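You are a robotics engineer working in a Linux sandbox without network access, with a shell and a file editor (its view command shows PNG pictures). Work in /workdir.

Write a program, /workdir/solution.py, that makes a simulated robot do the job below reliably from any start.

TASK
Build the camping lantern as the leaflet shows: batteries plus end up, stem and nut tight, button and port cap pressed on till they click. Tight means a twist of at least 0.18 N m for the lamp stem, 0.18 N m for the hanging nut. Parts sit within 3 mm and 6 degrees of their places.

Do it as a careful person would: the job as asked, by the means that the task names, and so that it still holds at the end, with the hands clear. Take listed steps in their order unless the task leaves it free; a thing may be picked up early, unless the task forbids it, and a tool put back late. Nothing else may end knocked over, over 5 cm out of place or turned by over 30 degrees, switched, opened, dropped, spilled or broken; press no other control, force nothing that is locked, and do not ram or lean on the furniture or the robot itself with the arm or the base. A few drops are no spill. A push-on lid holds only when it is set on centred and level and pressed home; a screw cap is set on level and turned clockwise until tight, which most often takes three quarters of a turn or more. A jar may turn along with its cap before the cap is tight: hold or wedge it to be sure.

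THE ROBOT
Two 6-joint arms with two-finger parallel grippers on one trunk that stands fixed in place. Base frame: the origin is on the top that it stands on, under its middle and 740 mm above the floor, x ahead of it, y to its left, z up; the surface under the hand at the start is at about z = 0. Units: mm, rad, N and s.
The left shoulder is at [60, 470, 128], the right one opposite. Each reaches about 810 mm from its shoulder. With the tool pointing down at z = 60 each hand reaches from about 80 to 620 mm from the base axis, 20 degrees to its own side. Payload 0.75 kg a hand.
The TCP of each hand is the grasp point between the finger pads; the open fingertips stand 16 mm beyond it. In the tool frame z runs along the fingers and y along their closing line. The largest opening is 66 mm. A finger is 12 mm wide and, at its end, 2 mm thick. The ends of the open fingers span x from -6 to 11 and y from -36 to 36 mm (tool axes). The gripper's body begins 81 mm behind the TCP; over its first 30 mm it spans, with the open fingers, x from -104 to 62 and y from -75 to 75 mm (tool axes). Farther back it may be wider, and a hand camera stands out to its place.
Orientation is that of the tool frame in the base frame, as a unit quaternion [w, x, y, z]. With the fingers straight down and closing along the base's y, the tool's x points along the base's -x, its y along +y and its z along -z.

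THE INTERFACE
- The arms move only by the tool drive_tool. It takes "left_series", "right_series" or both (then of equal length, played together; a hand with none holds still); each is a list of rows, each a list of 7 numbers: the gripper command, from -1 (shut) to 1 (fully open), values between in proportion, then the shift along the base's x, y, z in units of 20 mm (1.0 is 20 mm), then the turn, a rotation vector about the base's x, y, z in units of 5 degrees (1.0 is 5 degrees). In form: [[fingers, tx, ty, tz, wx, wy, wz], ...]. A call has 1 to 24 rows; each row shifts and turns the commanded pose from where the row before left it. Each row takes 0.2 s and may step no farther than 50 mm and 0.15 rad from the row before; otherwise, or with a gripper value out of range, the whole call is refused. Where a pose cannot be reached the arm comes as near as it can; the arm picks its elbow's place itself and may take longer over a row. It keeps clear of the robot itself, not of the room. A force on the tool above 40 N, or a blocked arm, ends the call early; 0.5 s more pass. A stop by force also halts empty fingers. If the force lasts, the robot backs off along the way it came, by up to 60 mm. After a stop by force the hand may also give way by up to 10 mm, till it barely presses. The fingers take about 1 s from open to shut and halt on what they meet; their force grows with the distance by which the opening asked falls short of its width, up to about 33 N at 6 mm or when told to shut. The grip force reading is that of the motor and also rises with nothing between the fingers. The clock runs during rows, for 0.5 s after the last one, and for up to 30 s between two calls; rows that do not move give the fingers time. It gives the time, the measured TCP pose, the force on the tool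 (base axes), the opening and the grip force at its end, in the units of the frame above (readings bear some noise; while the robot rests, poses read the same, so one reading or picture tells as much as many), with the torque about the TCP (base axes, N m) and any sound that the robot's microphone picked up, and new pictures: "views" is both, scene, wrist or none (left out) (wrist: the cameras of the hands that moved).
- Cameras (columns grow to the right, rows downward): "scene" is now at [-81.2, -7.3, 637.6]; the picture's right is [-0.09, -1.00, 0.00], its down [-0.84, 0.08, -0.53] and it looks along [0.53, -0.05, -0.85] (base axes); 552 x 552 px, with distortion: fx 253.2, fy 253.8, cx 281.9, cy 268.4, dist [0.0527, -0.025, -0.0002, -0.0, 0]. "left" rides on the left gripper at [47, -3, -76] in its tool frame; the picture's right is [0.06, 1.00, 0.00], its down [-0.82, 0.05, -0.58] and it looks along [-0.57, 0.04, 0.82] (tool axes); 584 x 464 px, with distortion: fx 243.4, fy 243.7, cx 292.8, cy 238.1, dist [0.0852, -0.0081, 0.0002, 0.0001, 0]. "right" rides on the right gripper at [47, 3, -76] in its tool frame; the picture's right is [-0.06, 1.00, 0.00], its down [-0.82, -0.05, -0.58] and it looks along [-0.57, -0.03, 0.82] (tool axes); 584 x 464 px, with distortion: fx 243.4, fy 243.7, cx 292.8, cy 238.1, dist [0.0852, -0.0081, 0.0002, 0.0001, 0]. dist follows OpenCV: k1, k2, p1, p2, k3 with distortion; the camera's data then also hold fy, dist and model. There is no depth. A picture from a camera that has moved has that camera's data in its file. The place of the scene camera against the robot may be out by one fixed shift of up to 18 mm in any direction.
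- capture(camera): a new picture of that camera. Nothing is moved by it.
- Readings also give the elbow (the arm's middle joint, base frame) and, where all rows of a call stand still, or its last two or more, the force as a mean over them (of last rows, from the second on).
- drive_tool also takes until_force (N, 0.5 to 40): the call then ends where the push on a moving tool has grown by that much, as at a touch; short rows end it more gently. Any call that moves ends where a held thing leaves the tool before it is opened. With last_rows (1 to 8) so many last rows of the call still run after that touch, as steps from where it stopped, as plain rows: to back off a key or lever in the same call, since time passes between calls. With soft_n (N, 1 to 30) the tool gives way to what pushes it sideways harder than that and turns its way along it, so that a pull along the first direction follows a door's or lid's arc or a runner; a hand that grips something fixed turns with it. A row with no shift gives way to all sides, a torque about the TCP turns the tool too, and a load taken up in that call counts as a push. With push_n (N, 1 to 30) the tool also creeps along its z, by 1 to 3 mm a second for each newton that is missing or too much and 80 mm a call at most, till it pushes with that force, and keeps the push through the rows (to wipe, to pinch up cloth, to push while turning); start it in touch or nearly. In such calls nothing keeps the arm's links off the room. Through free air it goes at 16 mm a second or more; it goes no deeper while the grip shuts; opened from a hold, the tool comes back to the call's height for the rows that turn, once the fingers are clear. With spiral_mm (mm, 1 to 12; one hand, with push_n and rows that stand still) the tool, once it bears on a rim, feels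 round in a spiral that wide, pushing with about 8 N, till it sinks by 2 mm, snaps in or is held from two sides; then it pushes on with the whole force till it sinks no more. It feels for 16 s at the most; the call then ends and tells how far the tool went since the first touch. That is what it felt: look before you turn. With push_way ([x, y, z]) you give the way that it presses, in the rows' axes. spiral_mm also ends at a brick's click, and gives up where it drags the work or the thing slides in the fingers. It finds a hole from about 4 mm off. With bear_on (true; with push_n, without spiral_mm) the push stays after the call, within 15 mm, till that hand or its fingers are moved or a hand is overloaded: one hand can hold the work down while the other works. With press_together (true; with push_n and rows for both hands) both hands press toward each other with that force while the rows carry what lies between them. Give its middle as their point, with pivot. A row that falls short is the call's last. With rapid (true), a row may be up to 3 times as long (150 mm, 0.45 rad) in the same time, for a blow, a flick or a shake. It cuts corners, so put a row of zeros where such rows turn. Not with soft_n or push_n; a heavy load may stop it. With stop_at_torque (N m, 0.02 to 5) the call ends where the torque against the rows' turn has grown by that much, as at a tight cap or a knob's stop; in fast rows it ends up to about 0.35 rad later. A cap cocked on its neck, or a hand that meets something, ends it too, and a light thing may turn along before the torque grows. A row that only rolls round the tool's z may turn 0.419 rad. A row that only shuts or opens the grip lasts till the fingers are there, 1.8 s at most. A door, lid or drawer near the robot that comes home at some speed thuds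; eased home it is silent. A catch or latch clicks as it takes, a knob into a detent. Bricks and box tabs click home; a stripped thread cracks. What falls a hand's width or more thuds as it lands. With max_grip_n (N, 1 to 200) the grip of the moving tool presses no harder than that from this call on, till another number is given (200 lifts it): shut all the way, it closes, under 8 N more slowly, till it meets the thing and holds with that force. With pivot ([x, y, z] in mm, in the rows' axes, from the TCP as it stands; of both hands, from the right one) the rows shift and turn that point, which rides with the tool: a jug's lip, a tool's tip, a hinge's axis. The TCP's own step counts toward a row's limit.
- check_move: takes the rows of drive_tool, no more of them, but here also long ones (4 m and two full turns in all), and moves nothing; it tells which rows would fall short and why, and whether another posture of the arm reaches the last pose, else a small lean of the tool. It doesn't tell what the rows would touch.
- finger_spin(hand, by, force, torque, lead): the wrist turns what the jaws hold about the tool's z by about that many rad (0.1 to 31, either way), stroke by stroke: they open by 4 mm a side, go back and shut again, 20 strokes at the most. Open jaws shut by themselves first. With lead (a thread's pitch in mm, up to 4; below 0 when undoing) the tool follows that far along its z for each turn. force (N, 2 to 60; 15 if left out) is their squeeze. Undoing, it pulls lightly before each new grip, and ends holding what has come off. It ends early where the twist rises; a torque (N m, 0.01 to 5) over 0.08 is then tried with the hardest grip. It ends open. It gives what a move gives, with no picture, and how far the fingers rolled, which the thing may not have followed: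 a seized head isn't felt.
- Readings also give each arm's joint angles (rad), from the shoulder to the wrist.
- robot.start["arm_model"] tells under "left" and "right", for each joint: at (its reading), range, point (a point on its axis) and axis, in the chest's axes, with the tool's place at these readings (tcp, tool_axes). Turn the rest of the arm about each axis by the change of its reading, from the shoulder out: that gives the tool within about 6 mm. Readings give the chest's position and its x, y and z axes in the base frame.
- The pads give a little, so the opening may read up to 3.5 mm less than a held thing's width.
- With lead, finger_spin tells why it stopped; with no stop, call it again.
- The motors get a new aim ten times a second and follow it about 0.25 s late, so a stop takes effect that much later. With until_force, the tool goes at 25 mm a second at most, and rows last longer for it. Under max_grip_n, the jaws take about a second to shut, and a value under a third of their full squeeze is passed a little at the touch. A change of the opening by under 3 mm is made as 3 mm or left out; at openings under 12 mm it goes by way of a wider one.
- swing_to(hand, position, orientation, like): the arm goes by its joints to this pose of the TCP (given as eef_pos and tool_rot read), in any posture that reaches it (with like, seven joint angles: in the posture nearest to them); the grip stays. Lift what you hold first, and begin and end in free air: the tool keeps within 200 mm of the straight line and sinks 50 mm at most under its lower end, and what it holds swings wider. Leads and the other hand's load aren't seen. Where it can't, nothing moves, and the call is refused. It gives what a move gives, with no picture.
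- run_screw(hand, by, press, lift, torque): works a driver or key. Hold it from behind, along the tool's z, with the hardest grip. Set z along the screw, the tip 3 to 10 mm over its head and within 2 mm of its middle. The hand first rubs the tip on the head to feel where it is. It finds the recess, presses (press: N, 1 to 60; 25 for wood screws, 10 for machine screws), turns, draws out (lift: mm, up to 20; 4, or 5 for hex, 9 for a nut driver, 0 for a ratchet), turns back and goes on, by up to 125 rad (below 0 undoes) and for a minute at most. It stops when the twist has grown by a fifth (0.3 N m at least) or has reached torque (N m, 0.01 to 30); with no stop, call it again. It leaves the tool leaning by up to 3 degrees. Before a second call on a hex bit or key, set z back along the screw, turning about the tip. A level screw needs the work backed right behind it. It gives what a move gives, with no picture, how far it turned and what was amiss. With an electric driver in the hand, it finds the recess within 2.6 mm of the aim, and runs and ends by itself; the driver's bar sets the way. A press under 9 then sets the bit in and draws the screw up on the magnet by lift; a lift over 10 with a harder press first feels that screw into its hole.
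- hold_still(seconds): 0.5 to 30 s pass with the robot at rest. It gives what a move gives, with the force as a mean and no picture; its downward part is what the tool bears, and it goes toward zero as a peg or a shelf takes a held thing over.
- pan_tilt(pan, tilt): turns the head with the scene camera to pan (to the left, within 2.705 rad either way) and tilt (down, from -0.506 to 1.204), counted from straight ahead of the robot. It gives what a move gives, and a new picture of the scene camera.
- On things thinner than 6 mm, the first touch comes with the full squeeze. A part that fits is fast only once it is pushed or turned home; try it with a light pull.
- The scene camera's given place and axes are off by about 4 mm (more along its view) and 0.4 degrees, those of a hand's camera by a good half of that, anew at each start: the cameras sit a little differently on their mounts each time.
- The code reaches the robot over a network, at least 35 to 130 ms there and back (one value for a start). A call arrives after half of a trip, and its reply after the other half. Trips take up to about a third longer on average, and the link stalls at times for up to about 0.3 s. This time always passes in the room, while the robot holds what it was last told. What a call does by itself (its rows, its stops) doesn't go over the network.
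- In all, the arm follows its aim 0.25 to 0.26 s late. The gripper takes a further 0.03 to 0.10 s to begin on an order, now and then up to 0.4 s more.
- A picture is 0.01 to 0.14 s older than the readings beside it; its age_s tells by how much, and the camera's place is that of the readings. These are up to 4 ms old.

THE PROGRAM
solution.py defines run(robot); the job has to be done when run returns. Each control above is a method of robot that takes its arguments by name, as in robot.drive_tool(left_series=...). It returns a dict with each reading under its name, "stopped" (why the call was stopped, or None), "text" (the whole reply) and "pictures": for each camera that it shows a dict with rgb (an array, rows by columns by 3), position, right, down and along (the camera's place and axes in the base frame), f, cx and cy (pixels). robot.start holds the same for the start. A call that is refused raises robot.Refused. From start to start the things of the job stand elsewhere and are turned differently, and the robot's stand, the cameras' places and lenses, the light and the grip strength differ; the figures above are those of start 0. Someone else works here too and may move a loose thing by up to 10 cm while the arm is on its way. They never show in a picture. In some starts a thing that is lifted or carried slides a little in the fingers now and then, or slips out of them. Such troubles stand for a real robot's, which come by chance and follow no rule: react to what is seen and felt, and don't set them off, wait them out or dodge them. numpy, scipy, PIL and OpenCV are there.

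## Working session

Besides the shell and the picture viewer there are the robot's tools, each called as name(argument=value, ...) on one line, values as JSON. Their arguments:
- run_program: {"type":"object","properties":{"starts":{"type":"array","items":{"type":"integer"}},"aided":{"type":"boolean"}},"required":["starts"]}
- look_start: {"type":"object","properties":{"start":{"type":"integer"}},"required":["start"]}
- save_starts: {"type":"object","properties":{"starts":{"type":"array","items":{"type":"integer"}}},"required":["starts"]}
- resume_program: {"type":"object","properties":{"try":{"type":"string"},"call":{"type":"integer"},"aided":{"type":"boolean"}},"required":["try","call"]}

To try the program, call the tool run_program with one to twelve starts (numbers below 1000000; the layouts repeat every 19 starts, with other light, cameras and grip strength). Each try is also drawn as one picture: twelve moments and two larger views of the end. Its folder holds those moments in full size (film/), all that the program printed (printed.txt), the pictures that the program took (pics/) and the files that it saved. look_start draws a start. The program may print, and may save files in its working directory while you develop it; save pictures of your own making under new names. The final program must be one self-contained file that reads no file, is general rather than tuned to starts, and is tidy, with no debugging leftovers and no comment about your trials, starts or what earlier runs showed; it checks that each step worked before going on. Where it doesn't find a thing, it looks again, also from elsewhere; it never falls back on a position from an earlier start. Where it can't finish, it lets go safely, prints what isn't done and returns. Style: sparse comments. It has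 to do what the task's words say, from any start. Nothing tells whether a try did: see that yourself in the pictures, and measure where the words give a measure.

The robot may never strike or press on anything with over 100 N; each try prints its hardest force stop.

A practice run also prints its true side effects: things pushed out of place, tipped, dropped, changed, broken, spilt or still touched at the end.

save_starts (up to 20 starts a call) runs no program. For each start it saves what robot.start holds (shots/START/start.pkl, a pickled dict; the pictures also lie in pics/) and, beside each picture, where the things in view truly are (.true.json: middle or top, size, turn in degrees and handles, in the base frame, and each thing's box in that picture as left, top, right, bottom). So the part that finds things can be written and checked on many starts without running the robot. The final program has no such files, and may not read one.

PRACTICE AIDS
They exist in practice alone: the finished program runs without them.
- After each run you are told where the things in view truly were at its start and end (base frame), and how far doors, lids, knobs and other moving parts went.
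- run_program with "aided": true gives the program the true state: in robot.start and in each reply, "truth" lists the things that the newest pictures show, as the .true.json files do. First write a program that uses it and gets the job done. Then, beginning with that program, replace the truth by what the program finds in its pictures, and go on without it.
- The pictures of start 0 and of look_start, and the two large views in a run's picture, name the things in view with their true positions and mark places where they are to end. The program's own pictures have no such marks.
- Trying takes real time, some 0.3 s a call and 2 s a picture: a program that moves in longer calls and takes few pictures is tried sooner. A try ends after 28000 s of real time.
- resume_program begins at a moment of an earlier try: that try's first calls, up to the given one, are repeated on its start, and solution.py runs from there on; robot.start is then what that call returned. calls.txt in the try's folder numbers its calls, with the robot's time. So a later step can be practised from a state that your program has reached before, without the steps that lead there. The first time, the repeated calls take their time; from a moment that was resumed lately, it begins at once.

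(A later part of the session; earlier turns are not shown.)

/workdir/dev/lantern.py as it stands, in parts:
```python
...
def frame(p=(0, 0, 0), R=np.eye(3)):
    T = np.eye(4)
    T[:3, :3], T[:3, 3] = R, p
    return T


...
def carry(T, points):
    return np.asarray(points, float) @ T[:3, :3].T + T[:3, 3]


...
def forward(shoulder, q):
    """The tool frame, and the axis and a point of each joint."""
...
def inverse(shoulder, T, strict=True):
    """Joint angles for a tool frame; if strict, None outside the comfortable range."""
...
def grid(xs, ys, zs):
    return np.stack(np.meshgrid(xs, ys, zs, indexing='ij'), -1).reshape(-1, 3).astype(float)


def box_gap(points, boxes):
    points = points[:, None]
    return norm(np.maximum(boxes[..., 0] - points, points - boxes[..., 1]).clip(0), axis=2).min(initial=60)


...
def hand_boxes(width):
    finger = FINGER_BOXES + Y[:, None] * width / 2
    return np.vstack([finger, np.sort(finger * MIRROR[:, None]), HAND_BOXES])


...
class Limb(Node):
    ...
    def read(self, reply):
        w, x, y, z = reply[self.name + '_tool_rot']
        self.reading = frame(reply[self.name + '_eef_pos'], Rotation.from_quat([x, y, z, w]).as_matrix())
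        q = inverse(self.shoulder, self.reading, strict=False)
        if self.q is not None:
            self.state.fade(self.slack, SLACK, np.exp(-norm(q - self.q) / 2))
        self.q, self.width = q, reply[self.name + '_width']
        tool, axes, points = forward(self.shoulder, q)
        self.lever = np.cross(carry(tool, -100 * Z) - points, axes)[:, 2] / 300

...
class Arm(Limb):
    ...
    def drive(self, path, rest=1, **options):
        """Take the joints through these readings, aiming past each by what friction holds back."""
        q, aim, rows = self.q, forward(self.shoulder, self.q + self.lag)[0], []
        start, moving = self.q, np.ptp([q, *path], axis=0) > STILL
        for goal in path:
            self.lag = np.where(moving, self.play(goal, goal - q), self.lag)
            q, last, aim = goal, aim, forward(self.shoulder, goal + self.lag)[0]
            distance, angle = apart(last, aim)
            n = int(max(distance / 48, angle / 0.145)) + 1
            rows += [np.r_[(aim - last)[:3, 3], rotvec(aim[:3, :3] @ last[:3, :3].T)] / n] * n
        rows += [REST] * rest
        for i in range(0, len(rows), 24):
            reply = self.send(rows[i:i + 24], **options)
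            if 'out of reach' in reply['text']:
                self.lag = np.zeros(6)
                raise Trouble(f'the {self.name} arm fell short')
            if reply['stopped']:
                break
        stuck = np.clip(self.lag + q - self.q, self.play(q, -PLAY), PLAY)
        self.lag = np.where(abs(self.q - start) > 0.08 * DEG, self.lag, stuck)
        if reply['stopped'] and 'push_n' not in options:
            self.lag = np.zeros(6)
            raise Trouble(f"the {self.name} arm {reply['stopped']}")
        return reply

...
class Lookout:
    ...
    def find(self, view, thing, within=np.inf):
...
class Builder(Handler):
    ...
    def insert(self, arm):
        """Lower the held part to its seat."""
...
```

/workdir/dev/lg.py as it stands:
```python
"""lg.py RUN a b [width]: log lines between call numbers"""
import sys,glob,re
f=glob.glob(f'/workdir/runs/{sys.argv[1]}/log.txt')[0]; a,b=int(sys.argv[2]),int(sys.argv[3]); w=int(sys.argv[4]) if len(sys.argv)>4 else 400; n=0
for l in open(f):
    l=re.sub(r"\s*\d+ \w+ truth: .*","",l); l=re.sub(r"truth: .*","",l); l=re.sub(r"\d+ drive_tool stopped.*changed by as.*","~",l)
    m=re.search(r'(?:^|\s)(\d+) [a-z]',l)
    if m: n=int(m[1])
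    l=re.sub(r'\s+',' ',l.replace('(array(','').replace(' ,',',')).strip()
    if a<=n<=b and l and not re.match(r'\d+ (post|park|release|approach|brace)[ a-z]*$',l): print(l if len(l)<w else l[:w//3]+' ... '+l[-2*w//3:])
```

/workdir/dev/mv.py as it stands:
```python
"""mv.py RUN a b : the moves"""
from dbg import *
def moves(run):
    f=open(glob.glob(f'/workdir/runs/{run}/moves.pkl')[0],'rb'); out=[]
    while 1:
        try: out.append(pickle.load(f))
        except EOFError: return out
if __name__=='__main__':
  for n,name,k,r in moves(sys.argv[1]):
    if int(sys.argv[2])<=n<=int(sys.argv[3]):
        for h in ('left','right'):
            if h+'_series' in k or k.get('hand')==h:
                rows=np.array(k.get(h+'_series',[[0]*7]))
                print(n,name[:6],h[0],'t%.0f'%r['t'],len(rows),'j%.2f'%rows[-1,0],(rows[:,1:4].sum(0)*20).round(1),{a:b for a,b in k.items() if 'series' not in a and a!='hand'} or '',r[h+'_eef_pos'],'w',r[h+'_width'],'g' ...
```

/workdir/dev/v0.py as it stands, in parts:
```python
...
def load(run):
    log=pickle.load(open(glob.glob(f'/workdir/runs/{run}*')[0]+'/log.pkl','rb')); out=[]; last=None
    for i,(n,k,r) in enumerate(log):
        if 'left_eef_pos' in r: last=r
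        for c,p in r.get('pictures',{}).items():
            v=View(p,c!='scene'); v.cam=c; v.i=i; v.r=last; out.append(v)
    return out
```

```bash
cd /workdir/dev; python lg.py 039_start30 835 915 420 | cut -c1-420; echo; python lg.py 039_start106 850 965 360
```

```text
837 look s leaf:0.83,0 base:0.83,0 hood:0.81,0 !cove !seal !cap
837 survey
837 pick l rod -2 10
839 look l rod:0.73,1 base:0.73,1
841 look l rod:0.71,0 leaf:0.94,0 base:0.85,0
845 look l rod:0.70,0 leaf:0.83,0
850 look l rod:0.73,2 base:0.73,0 [-283.5, 9.6, 66. ]), 2.1, 0.7306309, 4.6)
850 pick l rod -2 10 w4.6
854 look l base:0.83,0 cove:0.46,0 !seal [-36.4, -33.9, 91.2]), 2.3, 0.8626161, 4.6)
855 look r base:0.53,2 cove:0.70,1 [-36.3, -33.7, 90.6]), 2.2, 0.8618479, 4.6)
(3.2 2.7 79.5 F5)(2.8 1.0 68.4 F6)(0.8 -0.3 55.5 F6)(-0.7 -0.4 48.2 F6) 860 look l base:0.81,0 leaf:0.92,2 !cove:0.44,0 [-39.2, -38.6, 47.9]), 0.7, 0.9058842, 4.6)
861 look r base:0.50,1 cove:0.67,0 [-39.3, -38.6, 48. ]), 0.7, 0.8093325, 4.6)
(-0.3 0.5 48.0 F5)(-0.1 0.7 46.7 F5)(0.2 0.1 45.1 F4)(0.1 0.4 42.7 F5)(-0.4 -0.8 37.7 F5)(-0.8 -0.5 36.5 F5)(-0.3 -0.3 28.5 F4)(0.4 1.3 23.2 F5) 870 look l base:0.80,0 leaf:0.94,2 cove:0.46,0 [-37.4, -37.1, 23.6]), 0.3, 0.88669425, 4.6)
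871 look r base:0.52,1 cove:0.74,0 [-43.2, -43.3, 24.4]), 2.7, 0.5822308, 4.6)
873 look l base:0.80,1 leaf:0.91,1 cove:0.48,0 !seal [-37.9, -38.3, 89.5]), 0.2, 0.86976194, 4.6)
874 look r base:0.49,1 cove:0.74,0 [-37.8, -38.2, 87.9]), 0.4, 0.8838071, 4.6)
874 install rod TROUBLE the rod does not go home
874 install rod
874 survey
879 look s leaf:0.83,0 base:0.82,0 hood:0.80,0 !cove !seal !cap [-462.8, 34.5, 152.2]), 8.8, 0.68506616, 4.6)
879 survey
884 look l base:0.78,0 leaf:0.91,0 cove:0.47,0 !seal [-40.4, -45., 87.7]), 0.9, 0.9291541, 4.6)
885 look r base:0.53,2 cove:0.57,1 [-40.6, -45.3, 87.8]), 0.9, 0.8385036, 4.6)
(0.7 0.8 79.4 F5)(0.7 0.6 67.6 F6)(0.4 0.1 55.6 F5)(-1.0 -0.8 49.2 F5) 890 look l base:0.71,0 leaf:0.92,0 cove:0.51,0 !seal [-39., -38.9, 49.3]), 0.7, 0.8977394, 4.6)
891 look r base:0.49,1 cove:0.61,0 [-39.1, -39., 49.1]), 0.8, 0.9000869, 4.6)
(-0.4 -0.6 48.0 F3)(1.5 0.6 46.0 F5)(0.7 0.3 43.2 F5)(-0.1 -0.3 39.6 F5)(0.2 0.4 37.4 F5)(0.6 0.2 35.7 F5)(-1.1 0.1 28.9 F5)(-0.1 0.9 25.2 F6)(-0.1 0.9 22.2 F5) 901 look l base:0.69,0 leaf:0.94,0 cove:0.46,0 !rod [-38., -37.9, 22. ]), 0.2, 0.92455554, 4.6)
902 look r base:0.52,1 cove:0.65,0 [-42.1, -40.5, 22.5]), 1.6, 0.62268955, 4.6)
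(-3.8 -3.2 22.5 F4)(-3.6 -2.7 20.8 F3)(-2.6 -2.1 20.0 F7)(-2.5 -1.9 20.0 F9)(-1.8 -1.6 20.0 F7)(-1.8 -1.6 20.0 F10)~
913 look l base:0.69,0 leaf:0.95,0 cove:0.45,0 !rod
914 look r base:0.50,1 cove:0.67,0

(-0.2 0.4 47.6 F7)(-0.4 -1.4 45.8 F5)(-0.3 0.2 44.4 F6)(0.4 -0.8 42.1 F6)(0.6 -0.2 40.9 F6)(0.9 -0.1 40.9 F7)(0.6 0.1 40.9 F8)(1.2 0.5 40.9 F9)~ 859 look l base:0.81,0 leaf:0.82,1 !rod !rod [-40.9, 40.6, 63. ]), 1.3, 0.9460781, 4.6)
860 look r base:0.55,1 cove:0.64,1 !rod !butt [-40.7, 40.9, 63. ]), 1.3, None, 4.6)
(-1.1 2.0 52.7 F3)(-0.5 1.1 50.0 F6) 863 look l base:0.86,2 leaf:0.81,0 [-38.1, 39., 49.5]), 0.2, 0.9550947, 4.6)
864 look r base:0.55,3 cove:0.64,1 !rod !butt [-38.2, 39.4, 49.5]), 0.2, None, 4.6)
867 look l base:0.77,0 leaf:0.81,0 [-38.3, 39.9, 49. ]), 0.3, 0.9598163, 4.6)
868 look r base:0.70,1 leaf:0.85,0 !butt [-35.2, 37., 50.1]), 1.1, 0.94747716, 4.6)
(1.2 -1.4 47.7 F4)(1.5 -1.3 45.1 F5)(1.5 -1.2 43.0 F6)(0.6 1.2 40.8 F4)(0.7 0.8 40.2 F13)(1.2 0.7 40.2 F14)(1.1 1.1 40.2 F16)(1.0 1.3 40.1 F11)~ 879 look l base:0.81,1 leaf:0.82,1 !rod [-40.8, 42., 63.4]), 1.4, 0.908702, 4.6)
880 look r base:0.68,2 leaf:0.84,2 [-37.1, 39.2, 64.4]), 0.1, 0.9650368, 4.6)
(1.6 1.3 52.3 F4)(1.3 0.8 50.4 F5) 883 look l leaf:0.84,2 [-37.5, 39.1, 50.2]), 0.2, 0.95331234, 4.6)
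884 look r base:0.70,0 leaf:0.84,0 [-37.3, 38.9, 50.2]), 0.2, 0.91724974, 4.6)
888 look l leaf:0.86,0 [-37.4, 39.3, 50.1]), 0.1, 0.95002216, 4.6)
889 look r base:0.58,2 cove:0.63,2 !rod !butt [-37.4, 39.4, 50.1]), 0.1, None, 4.6)
(-1.5 0.4 47.6 F-0)(0.3 -1.8 46.4 F6)(0.6 -1.6 45.4 F4)(-0.7 -2.3 42.5 F6)(-0.8 0.2 41.5 F4)(0.6 1.4 40.7 F13)(0.7 1.5 40.6 F15)(1.1 1.6 40.6 F17)(0.2 1.0 40.5 F8)~ 901 look l base:0.78,0 leaf:0.85,0 !rod [-41., 42.3, 63.5]), 1.4, 0.87057126, 4.6)
902 look r base:0.56,1 cove:0.61,1 !rod !butt [-40.7, 42.8, 63.4]), 1.4, None, 4.6)
(0.4 3.8 51.8 F2)(0.4 2.1 49.5 F-1) 905 look l base:0.53,1 leaf:0.84,1 [-38.1, 41.2, 49. ]), 0.3, 0.956735, 4.6)
906 look r base:0.58,2 cove:0.62,1 !butt [-38., 41., 49.]), 0.3, None, 4.6)
910 look l base:0.49,0 leaf:0.83,0 [-38.2, 41.2, 48.5]), 0.3, 0.9566256, 4.6)
911 look r base:0.65,1 leaf:0.87,1 [-34.4, 37.4, 50.5]), 1.3, 0.90112203, 4.6)
(3.0 -2.3 49.0 F-3)(1.5 -1.2 45.1 F6)(0.3 0.1 44.3 F6)(1.0 0.2 43.8 F6)(2.5 0.6 41.1 F10)(3.0 0.7 41.1 F8)(2.1 0.3 40.9 F16)(2.3 0.8 40.9 F17)(2.4 0.9 40.9 F15)~ 923 look l base:0.75,5 leaf:0.78,2 !stem !rod !rod [-39.4, 41.4, 92.9]), 0.6, 0.9308785, 4.6)
924 look r base:0.65,15 leaf:0.86,0 !rod [-37.9, 41.3, 93. ]), 0.6, False, 4.6)
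924 install rod TROUBLE the rod does not go on
924 install rod
924 survey
929 look s leaf:0.83,0 base:0.75,1 hood:0.72,0 !cove !seal !cap [-458.4, 12.2, 150.5]), 1.6, 0.73143256, 4.6)
929 survey
934 look l base:0.91,1 leaf:0.95,5 [-39.5, 38.8, 91. ]), 1.2, 0.9046274, 4.6)
935 look r base:0.76,2 leaf:0.97,11 !rod [-39.6, 38.9, 91.4]), 1.3, False, 4.6)
(-0.8 1.8 79.9 F8)(0.4 -0.2 67.1 F9)(2.6 1.3 67.0 F18)~ 940 look l base:0.90,0 leaf:0.87,1 [-38.2, 37.6, 68.4]), 0.4, 0.7976672, 4.6)
941 look r base:0.74,1 leaf:0.95,4 [-36.1, 34.2, 69.4]), 1.6, 0.7030461, 4.6)
944 look l !base:0.84,0 leaf:0.76,1 [-38.2, 33.8, 69.8]), 1.7, 0.8442117, 4.6)
945 look r base:0.81,1 cove:0.67,0 rack:0.82,2 !butt [-37.8, 34.1, 70.6]), 1.5, 0.8668971, 4.6)
(2.3 0.2 70.8 F8)(0.0 0.6 63.7 F8)(0.7 -0.4 62.3 F7)(-0.0 -0.9 61.2 F8)(0.1 0.6 58.7 F6)(0.1 0.4 58.1 F-1)(0.0 0.2 57.6  ... .3 -0.6 50.4 F6)(0.3 -0.2 50.4 F6)(-0.4 0.2 45.9 F6)(-0.0 0.4 43.9 F5)(-0.7 -0.6 40.5 F6)(-0.0 0.3 37.6 F5)(0.4 0.5 36.8 F5)(-0.0 0.5 34.3 F5)(-0.9 -0.4 28.5 F2)(-0.1 -0.4 20.5 F5) 965 look l leaf:0.91,0 [-38., 37.7, 20.8]), 0.3, None, 4.6)
```

```bash
cd /workdir/dev; cat > /tmp/f.py <<'E'
import sys; sys.path.insert(0,'/workdir/dev')
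from mv import *
for d in sorted(glob.glob('/workdir/runs/'+sys.argv[1])):
    run=d.split('/')[-1]
    for n,name,k,r in moves(run):
        if 'out of reach' in r['text']:
            h='left' if 'left_series' in k else 'right'
            i=r['text'].find('out of reach'); w,x,y,z=r[h+'_tool_rot']; T=frame(r[h+'_eef_pos'],Rotation.from_quat([x,y,z,w]).as_matrix())
            sh=np.array([60,470 if h=='left' else -470,128.])
            print(run[9:],n,h[0],len(k[h+'_series']),r[h+'_eef_pos'],inverse(sh,T,False).round(2),'gap %.0f'%box_gap(carry(inv(T),KEEP_OUT),hand_boxes(r[h+'_width'])),repr(r['text'][max(0,i-50):i+150]))
E
python /tmp/f.py '039*'; grep -h TROUBLE ../runs/039_start105/printed.txt | cut -c1-80
```

```text
105 217 l 12 [185.5, 420.1, 96.7] [-0.5  -0.28  2.41  0.08  1.5   0.09] gap 8 "0.089]\nleft_elbow: [38.9, 481.1, 433.2]\nleft hand out of reach, approached as far as the arm can: row 11 (row 11: the arm would meet the robot's body; short by 6.0 mm and 0.0 rad)\nright_eef_pos: [317."
105 222 l 6 [189.6, 421.0, 92.0] [-0.49 -0.26  2.42  0.09  1.47  0.09] gap 12 "0.086]\nleft_elbow: [42.0, 479.0, 433.1]\nleft hand out of reach, approached as far as the arm can: row 1 (row 1: the arm would meet the robot's body; short by 6.0 mm and 0.0 rad)\nright_eef_pos: [317.3,"
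105 229 l 12 [185.0, 417.8, 96.4] [-0.51 -0.27  2.41  0.08  1.5   0.07] gap 10 "0.077]\nleft_elbow: [40.8, 481.1, 433.0]\nleft hand out of reach, approached as far as the arm can: row 11 (row 11: the arm would meet the robot's body; short by 8.0 mm and 0.0 rad)\nright_eef_pos: [317."
105 236 l 13 [187.5, 420.0, 96.6] [-0.49 -0.26  2.4   0.08  1.51  0.09] gap 11 "0.091]\nleft_elbow: [42.9, 479.1, 433.1]\nleft hand out of reach, approached as far as the arm can: row 12 (row 12: the arm would meet the robot's body; short by 5.0 mm and 0.0 rad)\nright_eef_pos: [317."
105 243 l 12 [184.3, 417.4, 96.9] [-0.51 -0.28  2.41  0.07  1.5   0.08] gap 9 "0.077]\nleft_elbow: [38.9, 481.9, 433.1]\nleft hand out of reach, approached as far as the arm can: row 11 (row 11: the arm would meet the robot's body; short by 9.0 mm and 0.0 rad)\nright_eef_pos: [317."
105 250 l 13 [185.0, 418.3, 96.5] [-0.5  -0.27  2.41  0.07  1.5   0.07] gap 10 "0.075]\nleft_elbow: [39.9, 480.9, 433.1]\nleft hand out of reach, approached as far as the arm can: row 12 (row 12: the arm would meet the robot's body; short by 5.0 mm and 0.0 rad)\nright_eef_pos: [317."
105 257 l 12 [184.4, 419.6, 97.9] [-0.5  -0.28  2.41  0.08  1.51  0.09] gap 8 "0.094]\nleft_elbow: [38.1, 482.0, 433.1]\nleft hand out of reach, approached as far as the arm can: row 11 (row 11: the arm would meet the robot's body; short by 6.0 mm and 0.0 rad)\nright_eef_pos: [317."
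105 264 l 13 [184.6, 418.4, 96.1] [-0.5  -0.27  2.41  0.08  1.5   0.07] gap 10 "0.077]\nleft_elbow: [39.9, 481.0, 432.9]\nleft hand out of reach, approached as far as the arm can: row 12 (row 12: the arm would meet the robot's body; short by 5.0 mm and 0.0 rad)\nright_eef_pos: [317."
106 703 l 24 [93.8, 270.8, 680.1] [-0.92 -0.25  0.33 -0.5   1.76  0.64] gap 60 '0.639]\nleft_elbow: [50.8, 481.9, 433.9]\nleft hand out of reach, approached as far as the arm can: row 22 (row 22: the arm is stretched; short by 18.0 mm and 0.035 rad)\nright_eef_pos: [191.9, 1.6, 121.'
106 758 r 24 [260.9, -453.1, 552.5] [ 1.41 -0.96  1.77 -1.42  1.43  1.18] gap 60 "78]\nright_elbow: [19.8, -677.1, 349.7]\nright hand out of reach, approached as far as the arm can: row 1 (row 1: the arm can't take that pose from this posture; short by 6.0 mm and 0.0 rad)\nright joint"
46 90 r 9 [76.8, -343.1, 92.1] [ 1.47 -0.25  2.42 -0.02  1.51 -0.07] gap 9 "72]\nright_elbow: [58.0, -485.1, 434.0]\nright hand out of reach, approached as far as the arm can: row 7 (row 7: the arm would meet the robot's body; short by 6.0 mm and 0.035 rad)\nright joints allow a"
125 install cap TROUBLE test drop
147 lay_aside r TROUBLE no room for the cap
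206 install battery TROUBLE test drop
217 pick l battery 323 -30 TROUBLE the left arm fell short
222 pick l battery 323 -30 TROUBLE the left arm fell short
229 pick l battery 324 -30 TROUBLE the left arm fell short
236 pick l battery 324 -30 TROUBLE the left arm fell short
243 pick l battery 324 -30 TROUBLE the left arm fell short
250 pick l battery 324 -30 TROUBLE the left arm fell short
257 pick l battery 323 -30 TROUBLE the left arm fell short
264 pick l battery 324 -30 TROUBLE the left arm fell short
```

```bash
cd /workdir/dev; cat > /tmp/f2.py <<'E'
import sys; sys.path.insert(0,'/workdir/dev')
from mv import *
out=[]
for d in sorted(glob.glob('/workdir/runs/03[4-9]*/moves.pkl')):
    run=d.split('/')[-2]
    for n,name,k,r in moves(run):
        for h in ('left','right'):
          if h+'_series' in k:
            w,x,y,z=r[h+'_tool_rot']; T=frame(r[h+'_eef_pos'],Rotation.from_quat([x,y,z,w]).as_matrix())
            q=inverse(np.array([60,470 if h=='left' else -470,128.]),T,False)
            if q[2]>2.15 or 'meet the rob' in r['text']: out.append((round(q[2],2),run,n,q.round(2),r[h+'_eef_pos'],'SHORT'*('out of reach' in r['text'])))
seen=set()
for o in sorted(out,key=lambda o:-o[0]):
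    if (o[1],o[-1]) not in seen: print(*o); seen.add((o[1],o[-1]))
E
python /tmp/f2.py; python lg.py 039_start106 690 712 200; python lg.py 039_start106 750 762 200;  python mv.py 039_start106 700 708; python mv.py 039_start106 756 762
```

```text
2.77 038_start31 447 [ 1.   -0.74  2.77  0.94  0.55 -2.8 ] [118.0, -225.5, 126.3] 
2.76 038_start102 381 [-0.19 -0.47  2.76  0.02  0.73 -0.36] [225.7, -499.5, 26.4] 
2.76 039_start46 575 [ 1.7  -0.05  2.76 -1.31  0.94  2.54] [191.4, -267.6, 34.6] 
2.75 038_start101 408 [ 0.29 -0.47  2.75  0.09  0.69 -0.06] [228.2, -407.5, 29.9] 
2.75 039_start29 524 [ 2.3  -0.09  2.75 -1.3   0.88  2.53] [43.2, -226.6, 34.1] 
2.7 038_start36 603 [ 1.79 -0.1   2.7  -0.88  1.18  2.52] [173.4, -319.8, 49.0] SHORT
2.68 038_start24 811 [-0.46 -0.67  2.68  1.17  1.2  -0.42] [286.2, 549.5, 176.7] 
2.68 038_start28 560 [ 1.44  0.01  2.68 -0.99  1.06  2.6 ] [223.6, -338.0, 28.1] 
2.67 038_start100 114 [-1.26 -0.43  2.67  0.1   0.59 -0.18] [140.6, 256.5, 50.6] 
2.67 038_start19 61 [ 0.46 -0.3   2.67 -0.    0.91 -0.04] [195.9, -403.3, 20.0] 
2.67 038_start36 173 [-0.33 -0.32  2.67  0.01  0.81  0.04] [225.5, -526.3, 21.6] 
2.66 038_start32 224 [-1.74  0.13  2.66  2.11  1.01 -2.89] [150.0, 130.0, 67.1] 
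2.65 038_start19 51 [ 0.45 -0.64  2.65 -0.01  1.1  -0.57] [193.2, -406.3, 77.7] SHORT
2.65 039_start106 1232 [ 0.59 -0.29  2.65 -0.82  0.68  1.7 ] [305.1, -415.7, 49.4] 
2.65 039_start26 271 [ 0.81 -0.1   2.65  1.75  0.79 -2.44] [162.7, -157.6, 81.9] 
2.65 039_start30 1058 [ 0.2  -0.36  2.65 -0.02  0.49 -0.08] [303.8, -422.3, 46.8] 
2.65 039_start33 1069 [ 0.85 -0.09  2.65  1.8   0.79 -2.42] [153.6, -151.2, 83.0] 
2.62 036_start12 167 [ 0.48 -0.43  2.62  0.    0.95 -0.02] [215.8, 550.9, 51.6] 
2.62 036_start8 101 [ 1.35 -0.21  2.62  0.03  1.12  0.04] [81.8, -349.3, 26.4] 
2.62 039_start21 583 [ 2.02  0.08  2.62 -1.38  0.88  2.62] [91.2, -187.1, 22.4] 
2.61 036_start4 141 [ 1.56 -0.07  2.61 -1.89  0.74  2.44] [190.7, -144.6, 87.2] 
2.6 039_start25 838 [ 1.42 -0.02  2.6  -1.97  0.71  2.62] [229.3, -155.6, 74.3] 
2.59 039_start105 178 [ 1.81  0.08  2.59 -2.13  0.92  2.74] [109.2, -97.7, 86.4] 
2.58 038_start103 172 [-0.32 -0.34  2.58  0.03  0.74 -0.04] [275.1, 404.2, 47.7] 
2.57 039_start34 343 [ 1.56 -0.02  2.57 -1.9   0.68  2.49] [184.4, -129.8, 73.9] 
2.56 038_start103 60 [ 1.38 -0.34  2.56  0.03  1.3   0.05] [76.1, -349.9, 63.7] SHORT
2.55 038_start22 224 [ 0.97 -0.23  2.55 -0.51  1.27 -0.2 ] [216.3, -406.4, 67.8] SHORT
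2.54 034_start20 291 [-1.37 -0.42  2.54  0.01  0.85  0.01] [106.4, 252.2, 73.7] 
2.53 038_start22 506 [ 0.77 -0.    2.53  1.92  0.72 -2.47] [228.7, -134.1, 85.8] 
2.53 038_start27 97 [ 1.44 -0.58  2.53 -0.03  1.37 -0.29] [82.2, -343.1, 102.5] SHORT
2.53 039_start104 559 [-1.59 -0.28  2.53 -0.04  0.73  0.23] [51.4, 229.6, 47.7] 
2.52 036_start8 86 [ 1.37 -0.4   2.52  0.04  1.4   0.05] [77.5, -350.1, 85.6] SHORT
2.52 037_start2 303 [ 0.79 -0.16  2.52  1.52  0.54 -1.95] [226.7, -156.4, 96.2] 
2.51 037_start0 167 [ 1.65  0.02  2.51 -1.99  0.64  2.45] [139.9, -91.1, 78.4] 
2.43 037_start3 301 [ 1.64  0.07  2.43 -1.95  0.68  2.44] [151.3, -74.2, 84.6] 
2.42 039_start105 222 [-0.49 -0.26  2.42  0.09  1.47  0.09] [189.6, 421.0, 92.0] SHORT
2.42 039_start46 90 [ 1.47 -0.25  2.42 -0.02  1.51 -0.07] [76.8, -343.1, 92.1] SHORT
2.4 037_start18 230 [-0.39 -0.65  2.4   0.07  1.02 -0.03] [280.8, 392.7, 163.6] 
2.38 037_start6 121 [ 1.71  0.11  2.38 -1.38  1.01  2.44] [181.1, -137.5, 75.4] 
2.33 038_start27 96 [ 1.08 -0.51  2.33 -0.03  1.46 -0.24] [143.4, -325.0, 145.6] 
2.28 037_start7 151 [ 1.61  0.2   2.28 -2.09  0.64  2.46] [146.7, -17.2, 83.0] 
2.25 039_start107 97 [-0.51 -0.07  2.25 -0.28  0.67  0.63] [344.7, 270.5, 74.3] 
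2.24 036_start7 47 [-1.22 -0.01  2.24  0.11  0.95 -0.05] [177.1, 204.6, 47.6] 
0.91 038_start102 193 [ 1.73  0.65  0.91 -0.42  1.43  1.04] [48.6, 96.0, 153.2] SHORT
691 look l leaf:0.91,1
694 look l leaf:0.94,1 hood:0.80,1
700 look l leaf:0.80,1 [134.7, 55.6, 51. ]), 0.6, 0.6015228, 56.6)
700 pick l globe -61 30 w56.6
703 install globe TROUBLE the left arm fell short
703 install globe
703 survey
708 look s leaf:0.80,0 base:0.78,0 hood:0.72,0 !cove !cap [-456.6, -37.7, 208.3]), 29.7, 0.49831018, 56.6)
708 survey
752 look l leaf:0.95,0
753 look r base:0.54,3 leaf:0.93,1 !butt !cap
globe False [ 0. 0. 80.] 0.0
754 install globe [ 0. 0. 80.] tilt 0.0
754 install rod
754 survey
758 park r TROUBLE the right arm fell short
761 look s leaf:0.79,0 base:0.78,0 hood:0.72,0 !cove !seal !cap
761 survey
761 pick l rod -1 10
701 drive_ r t1312 24 j1.00 [ 61.  282.9 176.7]  [378.6, -224.7, 476.0] w 66.1 g 0.1 F [1.1, 1.2, 6.9]  
702 drive_ r t1317 23 j1.00 [-186.2  229.1 -354. ]  [191.9, 1.6, 121.7] w 66.1 g 0.1 F [-1.4, -0.4, 3.6]  
703 drive_ l t1322 24 j-1.00 [-231.6  329.8  476.7]  [93.8, 270.8, 680.1] w 56.6 g 18.7 F [0.8, -0.4, -4.7]  
704 drive_ l t1328 24 j-1.00 [ 239.7  201.6 -348.3]  [334.4, 474.3, 328.5] w 56.6 g 18.6 F [9.0, -0.3, 7.0]  
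705 drive_ l t1329 4 j-1.00 [-14.1  28.3 -31. ]  [319.6, 503.3, 298.3] w 56.6 g 18.1 F [8.4, 0.5, 7.4]  
706 drive_ r t1335 24 j1.00 [ 189.2 -439.6  134.8]  [380.6, -434.6, 249.9] w 66.1 g 0.0 F [1.0, 0.7, -6.1]  
707 drive_ r t1337 10 j1.00 [-65.7 -69.9  45. ]  [315.8, -506.0, 299.6] w 66.1 g 0.1 F [0.9, -0.2, -2.8]  
756 drive_ l t1414 4 j1.00 [-20.4  22.7   1.9]  [322.7, 501.1, 306.1] w 66.1 g 0.1 F [10.0, -0.1, 7.6]  
757 drive_ r t1420 24 j1.00 [  46.  -432.8  450.4]  [273.0, -436.9, 548.5] w 66.1 g 0.0 F [-0.5, 0.0, -6.1]  
758 drive_ r t1421 24 j1.00 [  42.4  -63.3 -245.7]  [260.9, -453.1, 552.5] w 66.1 g 0.0 F [1.1, 0.7, -4.5]  
759 drive_ r t1427 24 j1.00 [  53.5  -33.9 -221.4]  [312.6, -491.3, 330.5] w 66.1 g 0.1 F [-6.0, 0.5, -7.4]  
760 drive_ r t1429 7 j1.00 [  2.8 -21.3 -32.8]  [316.7, -512.0, 298.8] w 66.1 g 0.0 F [1.3, 0.0, 0.4]  
762 drive_ l t1433 15 j1.00 [  26.9 -184.1  -64.4]  [347.0, 317.7, 239.6] w 66.1 g 0.1 F [4.7, -2.1, 3.6]  
```

```bash
cd /workdir/dev; cat > /tmp/f2.py <<'E'
import sys; sys.path.insert(0,'/workdir/dev')
from mv import *
out=[]
for d in sorted(glob.glob('/workdir/runs/03[4-9]*/moves.pkl')):
    run=d.split('/')[-2]
    for n,name,k,r in moves(run):
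        for h in ('left','right'):
          if h+'_series' in k:
            w,x,y,z=r[h+'_tool_rot']; T=frame(r[h+'_eef_pos'],Rotation.from_quat([x,y,z,w]).as_matrix()); sh=np.array([60,470 if h=='left' else -470,128.])
            q=inverse(sh,T,False)
            if q[2]>2.15 or 'meet the rob' in r['text']:
                _,_,J=forward(sh,q); B=hand_boxes(r[h+'_width']); up=sh+rot(Z*q[0])@rot(Y*q[1])@Z*300
                g=lambda P:min(norm(np.maximum(B[...,0]-p,p-B[...,1]).clip(0),axis=1).min() for p in carry(inv(T),P))
                out.append((round(g(np.linspace(sh,up,30))),round(g(np.linspace(sh,J[2],30))),round(g([sh])),round(g(KEEP_OUT)),run,n,q.round(2),'SHORT'*('out of reach' in r['text'])))
seen=set()
for o in sorted(out,key=lambda o:o[0]):
    if (o[4],o[-1]) not in seen and (o[0]<150 or o[-1]): print(*o); seen.add((o[4],o[-1]))
E
python /tmp/f2.py
```

```text
78 78 78 0 038_start27 87 [ 1.7  -0.5   2.5  -0.19  1.42 -0.62] SHORT
81 70 96 54 039_start104 1010 [-0.97 -1.14  2.26 -0.    2.02 -1.03] 
84 84 84 0 038_start19 51 [ 0.45 -0.64  2.65 -0.01  1.1  -0.57] SHORT
89 89 89 0 038_start19 49 [ 0.44 -0.65  2.61 -0.01  1.15 -0.58] 
90 90 90 0 038_start102 378 [-0.18 -0.54  2.72  0.    0.84 -0.32] 
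91 91 91 0 036_start8 100 [ 1.36 -0.26  2.6   0.04  1.18  0.04] 
92 92 92 0 038_start36 601 [ 1.8  -0.23  2.66 -0.83  1.3   2.42] 
93 92 93 0 038_start103 60 [ 1.38 -0.34  2.56  0.03  1.3   0.05] SHORT
93 93 93 0 038_start36 603 [ 1.79 -0.1   2.7  -0.88  1.18  2.52] SHORT
98 98 98 2 038_start103 411 [ 1.59 -0.15  2.49  0.    0.82  2.78] 
99 99 99 0 038_start101 405 [ 0.29 -0.54  2.72  0.09  0.8  -0.07] 
100 97 100 0 036_start8 86 [ 1.37 -0.4   2.52  0.04  1.4   0.05] SHORT
107 107 107 3 038_start28 555 [ 1.47 -0.2   2.64 -0.88  1.24  2.39] 
107 107 107 3 038_start31 150 [ 0.47 -0.51  2.58  0.    1.07 -0.24] 
108 87 131 22 039_start46 95 [ 1.05  0.01  2.35  0.2   1.5  -2.98] 
110 110 110 4 036_start12 162 [ 0.48 -0.5   2.57 -0.    1.08 -0.02] 
111 111 111 6 039_start29 159 [-0.3  -0.34  2.49 -0.27  1.21 -0.78] 
113 113 113 4 038_start22 224 [ 0.97 -0.23  2.55 -0.51  1.27 -0.2 ] SHORT
115 115 115 11 039_start105 195 [-0.32 -0.31  2.47 -0.25  1.22 -0.72] 
119 116 119 8 039_start105 257 [-0.5  -0.28  2.41  0.08  1.51  0.09] SHORT
119 114 119 9 039_start46 90 [ 1.47 -0.25  2.42 -0.02  1.51 -0.07] SHORT
124 124 124 21 039_start21 639 [-1.31 -0.27  2.38  0.4   1.39 -2.4 ] 
126 126 126 21 039_start25 946 [-0.21 -0.04  2.44  0.53  1.33 -2.59] 
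128 121 130 15 039_start34 1038 [-0.53 -0.73  2.4   0.06  1.45  0.17] 
132 128 132 16 038_start24 811 [-0.46 -0.67  2.68  1.17  1.2  -0.42] 
134 134 134 22 039_start30 1051 [ 0.2  -0.65  2.59 -0.03  0.83 -0.07] 
135 133 135 31 039_start26 591 [ 2.18 -0.11  2.55 -0.95  1.27  2.44] 
136 136 136 30 038_start100 109 [-1.26 -0.52  2.62  0.07  0.73 -0.14] 
136 128 138 30 039_start33 1069 [ 0.85 -0.09  2.65  1.8   0.79 -2.42] 
139 136 139 18 039_start106 1225 [ 0.78 -0.52  2.55 -0.64  1.04  1.61] 
142 139 142 32 038_start27 106 [ 1.1  -0.52  2.32 -0.05  1.47 -0.36] 
143 129 143 38 038_start32 224 [-1.74  0.13  2.66  2.11  1.01 -2.89] 
145 136 147 39 036_start4 141 [ 1.56 -0.07  2.61 -1.89  0.74  2.44] 
147 147 147 40 034_start20 292 [-1.37 -0.42  2.54  0.01  0.84  0.01] 
149 149 149 29 037_start0 222 [-1.03 -0.76  2.51  0.08  0.92 -0.21] 
287 240 489 0 038_start102 193 [ 1.73  0.65  0.91 -0.42  1.43  1.04] SHORT
```

```bash
cd /workdir/dev; cat > /tmp/f2.py <<'E'
import sys; sys.path.insert(0,'/workdir/dev')
from mv import *
out=[]
for d in sorted(glob.glob('/workdir/runs/03[4-9]*/moves.pkl')):
    run=d.split('/')[-2]
    for n,name,k,r in moves(run):
        for h in ('left','right'):
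          if h+'_series' in k:
            w,x,y,z=r[h+'_tool_rot']; T=frame(r[h+'_eef_pos'],Rotation.from_quat([x,y,z,w]).as_matrix()); sh=np.array([60,470 if h=='left' else -470,128.])
            q=inverse(sh,T,False)
            if q[2]>2.15: out.append((run,n,q,'meet the rob' in r['text'],r[h+'_width']))
pickle.dump(out,open('/tmp/q.pkl','wb'))
E
python /tmp/f2.py; cat > /tmp/f3.py <<'E'
import sys; sys.path.insert(0,'/workdir/dev')
from mv import *
out=pickle.load(open('/tmp/q.pkl','rb')); sh=np.zeros(3); S=np.array([o[3] for o in out])
Ts=np.array([forward(sh,np.r_[0,o[2][1:]])[0] for o in out]); E=np.array([forward(sh,np.r_[0,o[2][1:]])[2][2] for o in out])
res=[]
for p in grid(range(-40,100,10),[0],range(-140,40,10)):
    P=Ts[:,:3,:3]@p+Ts[:,:3,3]
    for name,d in [('upper',norm(P-E*np.clip((P*E).sum(1)/306**2,0,1)[:,None],axis=1))]+[('z%d'%z,norm(P-Z*np.clip(P[:,2:],-128,z),axis=1)) for z in (0,30,60,90)]+[('s%d'%z,norm(P-Z*z,axis=1)) for z in (0,30,60,90,120)]:
        res.append((d[S].std()+(d[~S]<np.median(d[S])-4).sum(),p,name,d[S].round(),np.sort(d[~S])[:8].round()))
for r in sorted(res,key=lambda r:r[0])[:6]: print(*r)
for o,T in zip(out,Ts):
    c=carry(T,(47,0,-76))
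    if o[3] or norm(c[:2])<120: print(o[0],o[1],o[3],T[:3,3].round(),c.round())
E
python /tmp/f3.py
```

```text
12.39105714203662 [-20.   0. -80.] upper [170. 172. 169. 165. 191. 170. 171. 169. 176. 168. 174. 174. 174. 191. 194. 192. 194. 191. 192. 191. 192. 187.] [169. 171. 172. 172. 172. 173. 173. 173.]
12.62657697873702 [-20.   0. -80.] s0 [170. 172. 169. 165. 191. 170. 171. 169. 176. 168. 174. 174. 174. 192. 194. 193. 194. 192. 193. 191. 192. 188.] [169. 171. 172. 172. 172. 173. 173. 174.]
12.99812057445943 [-30.   0. -70.] z0 [175. 176. 175. 173. 196. 171. 173. 174. 180. 172. 176. 178. 178. 194. 197. 195. 197. 194. 195. 194. 194. 190.] [172. 172. 175. 176. 176. 176. 176. 177.]
13.016694886307405 [-30.   0. -70.] s0 [175. 176. 175. 173. 197. 171. 173. 174. 180. 172. 176. 178. 178. 194. 197. 195. 197. 194. 195. 194. 194. 190.] [172. 172. 175. 176. 176. 177. 177. 179.]
14.650079774758344 [-20.   0. -80.] z0 [170. 172. 169. 165. 191. 170. 171. 169. 176. 168. 174. 174. 174. 192. 194. 193. 194. 192. 193. 191. 192. 188.] [169. 171. 171. 171. 171. 172. 172. 172.]
15.46994575708723 [-40.   0. -60.] z0 [180. 181. 180. 181. 200. 174. 175. 179. 185. 177. 179. 183. 183. 197. 201. 198. 200. 198. 198. 197. 198. 193.] [159. 159. 176. 180. 180. 180. 180. 180.]
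036_start8 84 False [121.   7. -37.] [105.   7.  51.]
036_start8 86 True [121.   7. -42.] [105.   7.  45.]
036_start8 91 True [122.   5. -40.] [106.   6.  48.]
036_start8 96 False [122.   6. -41.] [106.   6.  47.]
036_start8 98 False [123.   7. -81.] [108.   7.   7.]
036_start8 100 False [122.   7. -89.] [107.   7.  -1.]
036_start8 101 False [ 123.    5. -102.] [107.   5. -14.]
036_start8 103 False [ 123.    5. -104.] [108.   6. -16.]
036_start8 104 False [ 123.    7. -106.] [108.   6. -18.]
036_start8 105 False [ 123.    7. -107.] [108.   6. -19.]
036_start8 106 False [123.   7. -46.] [108.   6.  42.]
038_start101 401 False [175.  13. -37.] [116.   7.  30.]
038_start101 403 False [177.  12. -72.] [119.   7.  -5.]
038_start101 405 False [177.  13. -80.] [118.   8. -13.]
038_start101 409 False [179.  11. -99.] [120.   7. -32.]
038_start101 410 False [ 179.   10. -100.] [120.   7. -33.]
038_start101 411 False [176.  13. -41.] [118.   8.  26.]
038_start101 413 False [177.  14. -26.] [119.   8.  41.]
038_start101 414 False [177.  14. -24.] [118.   8.  42.]
038_start101 415 False [178.  14.  14.] [119.   8.  81.]
038_start102 374 False [169.  -3. -38.] [116. -18.  32.]
038_start102 376 False [169.  -0. -74.] [115. -15.  -4.]
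038_start102 378 False [168.   0. -82.] [114. -15. -12.]
038_start102 379 False [168.   0. -97.] [115. -15. -27.]
038_start102 381 False [ 168.    2. -102.] [115. -15. -32.]
038_start102 382 False [ 168.    2. -102.] [115. -14. -32.]
038_start102 383 False [166.  -0. -43.] [113. -15.  27.]
038_start102 385 False [167.  -2.  -5.] [113. -16.  66.]
038_start102 386 False [152.   3.  10.] [103. -21.  81.]
038_start102 387 False [152.   4.  10.] [103. -20.  81.]
038_start102 388 False [152.   3.  49.] [103. -20. 120.]
038_start103 58 False [125.   7. -42.] [109.   7.  46.]
038_start103 60 True [121.   7. -64.] [106.   7.  24.]
038_start19 49 False [150.  -2. -39.] [108. -27.  36.]
038_start19 51 True [148.  -1. -50.] [106. -26.  25.]
038_start19 54 False [155.  -1. -43.] [118.  -3.  39.]
038_start19 56 False [146.  -1. -84.] [112.  -2.  -2.]
038_start19 58 False [150.  -1. -91.] [115.  -2.  -9.]
038_start19 59 False [ 151.   -1. -104.] [115.  -2. -22.]
038_start19 61 False [ 151.   -1. -108.] [115.  -2. -26.]
038_start19 62 False [ 151.   -1. -108.] [115.  -2. -27.]
038_start19 63 False [150.  -1. -51.] [115.  -3.  30.]
038_start22 224 True [141. -93. -60.] [130. -73.  26.]
038_start27 87 True [127. -38. -23.] [113. -52.  65.]
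038_start27 92 True [129. -39. -23.] [114. -52.  64.]
038_start27 97 True [129.  -6. -26.] [ 98. -18.  58.]
038_start27 102 True [126.  -3. -35.] [109.  -5.  52.]
038_start27 107 True [130. -12. -24.] [101. -29.  59.]
038_start27 112 True [128. -31. -23.] [112. -42.  64.]
038_start36 603 True [ 122. -143.  -79.] [154. -60. -68.]
038_start36 610 True [ 123. -143.  -79.] [154. -60. -68.]
039_start104 931 False [150.  38.  80.] [ 89.   3. 135.]
039_start104 937 False [177. -14.  81.] [110.   6. 138.]
039_start104 942 False [ 30.  -2. 113.] [ 16.  44. 189.]
039_start104 949 False [176.  18.  95.] [107.   1. 149.]
039_start104 950 False [176.  18.  95.] [107.   1. 149.]
039_start104 952 False [149.  12.  87.] [ 80.  -2. 142.]
039_start104 953 False [149.  12.  87.] [ 80.  -2. 142.]
039_start104 957 False [ 16.   4. 128.] [-21. -29. 202.]
039_start104 985 False [173.   8.  91.] [103.  -3. 146.]
039_start104 986 False [173.   8.  91.] [103.  -3. 146.]
039_start104 993 False [ 66.  18. 124.] [ 19.  18. 200.]
039_start104 994 False [ 16.   1. 124.] [-14.  37. 200.]
039_start104 1010 False [ 24.  -1. 112.] [ -1. -41. 188.]
039_start104 1027 False [147. -47.  94.] [ 92.  -2. 148.]
039_start104 1042 False [157. -54.  78.] [118.   3. 134.]
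039_start104 1047 False [ 45.   2. 110.] [ 56. -45. 185.]
039_start104 1066 False [ 17.   1. 124.] [-14.  36. 200.]
039_start104 1078 False [150.  41.  86.] [ 90.   4. 141.]
039_start104 1086 False [ 17.   1. 111.] [-27. -17. 186.]
039_start104 1104 False [150.  59.  90.] [111.  -1. 144.]
039_start104 1106 False [ 13.   0. 120.] [-31. -17. 195.]
039_start104 1121 False [ 37.   1. 113.] [ 35. -46. 189.]
039_start104 1139 False [148. -42.  86.] [ 92.   1. 141.]
039_start104 1158 False [ 13.   2. 108.] [-25. -27. 184.]
039_start104 1160 False [ 15.   1. 120.] [-19.  32. 197.]
039_start104 1161 False [ 17.  -1. 135.] [ 42.  40. 211.]
039_start104 1192 False [153. -14.  77.] [ 86.   6. 133.]
039_start104 1207 False [173.  14.  92.] [104.  -1. 146.]
039_start104 1212 False [150.  12.  94.] [ 80.  -1. 148.]
039_start104 1214 False [ 10.  -0. 120.] [-37.  -8. 195.]
039_start105 217 True [134.  17. -31.] [129.  15.  58.]
039_start105 222 True [137.  18. -36.] [132.  15.  53.]
039_start105 229 True [135.  16. -32.] [130.  13.  58.]
039_start105 236 True [136.  16. -31.] [132.  15.  58.]
039_start105 243 True [134.  15. -31.] [129.  13.  58.]
039_start105 250 True [134.  14. -31.] [130.  13.  58.]
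039_start105 257 True [133.  16. -30.] [129.  14.  59.]
039_start105 264 True [134.  15. -32.] [130.  13.  57.]
039_start21 134 False [127.  79.  64.] [ 97.  20. 125.]
039_start25 959 False [132. -49. 149.] [ 63. -23. 199.]
039_start34 1032 False [145.  11.  70.] [ 97.  14. 146.]
039_start34 1034 False [146.  12.  64.] [ 98.  15. 139.]
039_start34 1035 False [145.  12.  36.] [ 97.  16. 112.]
039_start34 1037 False [146.  12.  35.] [ 98.  15. 110.]
039_start34 1038 False [147.  12.  33.] [ 99.  15. 109.]
039_start34 1039 False [147.  11.  33.] [ 99.  15. 109.]
039_start34 1040 False [146.  11.  92.] [ 98.  15. 167.]
039_start46 90 True [128.  -4. -36.] [127.  -6.  53.]
```

```bash
cd /workdir/dev; python lg.py 039_start105 120 200 200 | grep -v survey; echo; python lg.py 039_start107 25 110 160 | grep -v survey | head -50
```

```text
120 look r cap:0.98,0 !leaf:0.41,5 !glob [-70.3, 298.4, 54. ]), 1.3, 0.9846426, 16.1)
120 pick r cap -95 -20 w16.1
120 TEST DROP cap
123 drive_tool heard: thud
125 install cap TROUBLE test drop
129 install cap
131 look s leaf:0.93,0 hood:0.68,0 cove:0.73,0
131 hunt cap
133 look r leaf:0.52,3
133 lay_over cap
133 pick r cap 117 50
135 look r cap:0.79,0 !leaf:0.23,5
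137 look r cap:0.66,0 !leaf:0.14,3
141 look r cap:0.63,0 !leaf:0.01,0 base:0.86,1
147 look r !cap:0.35,2 base:0.54,1 [-55.5, 270.9, 59. ]), 0.5, False, 16.4)
147 pick r cap 117 50 w16.4
147 lay_aside r
147 lay_aside r TROUBLE no room for the cap
147 lay_over cap TROUBLE no room for the cap
147 hunt cap TROUBLE no room for the cap
147 install cap TROUBLE no room for the cap
147 install cap
150 look s leaf:0.93,1 hood:0.68,0 cove:0.72,0 [363.2, 292.3, 294.9]), 50.4, None, 16.4)
155 look r base:0.74,6 !cove:0.52,2 !butt [ 26., -81.9, 62.1]), 2.2, 0.6289091, 17.1)
156 look l base:0.80,3 [ 25.4, -82., 61.8]), 1.8, 0.7872546, 17.1)
(2.9 0.0 58.4 F1) 158 look r base:0.71,1 !cove:0.40,1 !butt [ 21.8, -84.4, 58.6]), 3.5, 0.7847168, 17.4)
159 look l base:0.82,1 [ 21.7, -84.4, 58.5]), 3.3, 0.5176771, 17.4)
(0.7 -0.5 56.9 F2)(0.4 -1.1 54.3 F1)(0.9 -0.1 51.9 F1)(-0.2 0.3 49 ... -1.3 -0.4 48.8 F7)(-1.8 -0.5 47.9 F8)(-1.7 -0.6 47.7 F7)~ 169 drive_tool the right tool went since the first touch: [-3.6, -8.4, -4.4]
~
175 look r base:0.81,3 cove:0.83,3 !butt
176 look l base:0.76,4
cap True [ 1.4 -0. 43.4] 0.6
181 look l base:0.68,2 cove:0.85,2 !butt
182 look r !base:0.27,17 batt:0.73,0 !butt
185 drive_tool heard: snap
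~187 install cap [ 1.2 0.1 43.3] tilt 0.9
187 install battery
192 look s leaf:0.93,0 base:0.79,0 hood:0.68,0 !cap
192 pick l battery 28 -20
194 look l batt:0.92,1
196 look l batt:0.88,0
199 look l batt:0.92,0

27 look l base:0.91,2 leaf:0.74,7 cove:0.77,10
29 look l base:0.88,2 leaf:0.70,4
32 look l base:0.84,8
36 pick l base -64 0 w7.5
~
47 look s leaf:0.83,1 hood:0.71,0 cove:0.80,0
47 move base [241. 37. -0.]
47 pick l button -14 0
49 look l butt:0.91,5 leaf:0.83,6 base:0.82,4
51 look l butt:0.68,1 leaf:0.85,1
55 look l butt:0.59,2 leaf:0.88,0
60 look l butt:0.70,3 leaf:0.95,2 base:0.71,1 !cove [-203.1, 34.9, 54.4]), 1.0, 0.6969081, 22.6)
60 pick l button -14 0 w22.6
60 TEST DROP button
63 drive_tool heard: thud
65 install button TROUBLE test drop
69 install button
71 look s leaf:0.83,1 hood:0.72,0 cove:0.77,0
71 hunt button
73 look l leaf:0.75,3 cove:0.72,36
73 hunt button [354. 254. 12.] lean 90 yaw -66
73 move button
73 move button TROUBLE no way to move the button
73 install button TROUBLE no way to move the button
73 install button
75 look s leaf:0.82,1 hood:0.74,0 cove:0.80,1
75 move button
75 move button TROUBLE no way to move the button
75 install button TROUBLE no way to move the button
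75 install button
76 look s leaf:0.83,1 hood:0.74,0 cove:0.78,0
76 hunt button
78 look l leaf:0.76,1 cove:0.68,26
78 hunt button [354. 255. 12.] lean 90 yaw -67
78 move button
78 move button TROUBLE no way to move the button
78 install button TROUBLE no way to move the button
78 install button
80 look s leaf:0.82,1 hood:0.75,0 cove:0.79,1
80 hunt button
82 look l leaf:0.76,1 cove:0.69,18
82 hunt button [354. 255. 12.] lean 90 yaw -66
82 move button
82 move button TROUBLE no way to move the button
82 install button TROUBLE no way to move the button
82 install button
84 look s leaf:0.80,1 hood:0.75,0 cove:0.79,1
84 hunt button
86 look l leaf:0.76,1 cove:0.70,13
86 hunt button [354. 255. 12.] lean 90 yaw -66
```

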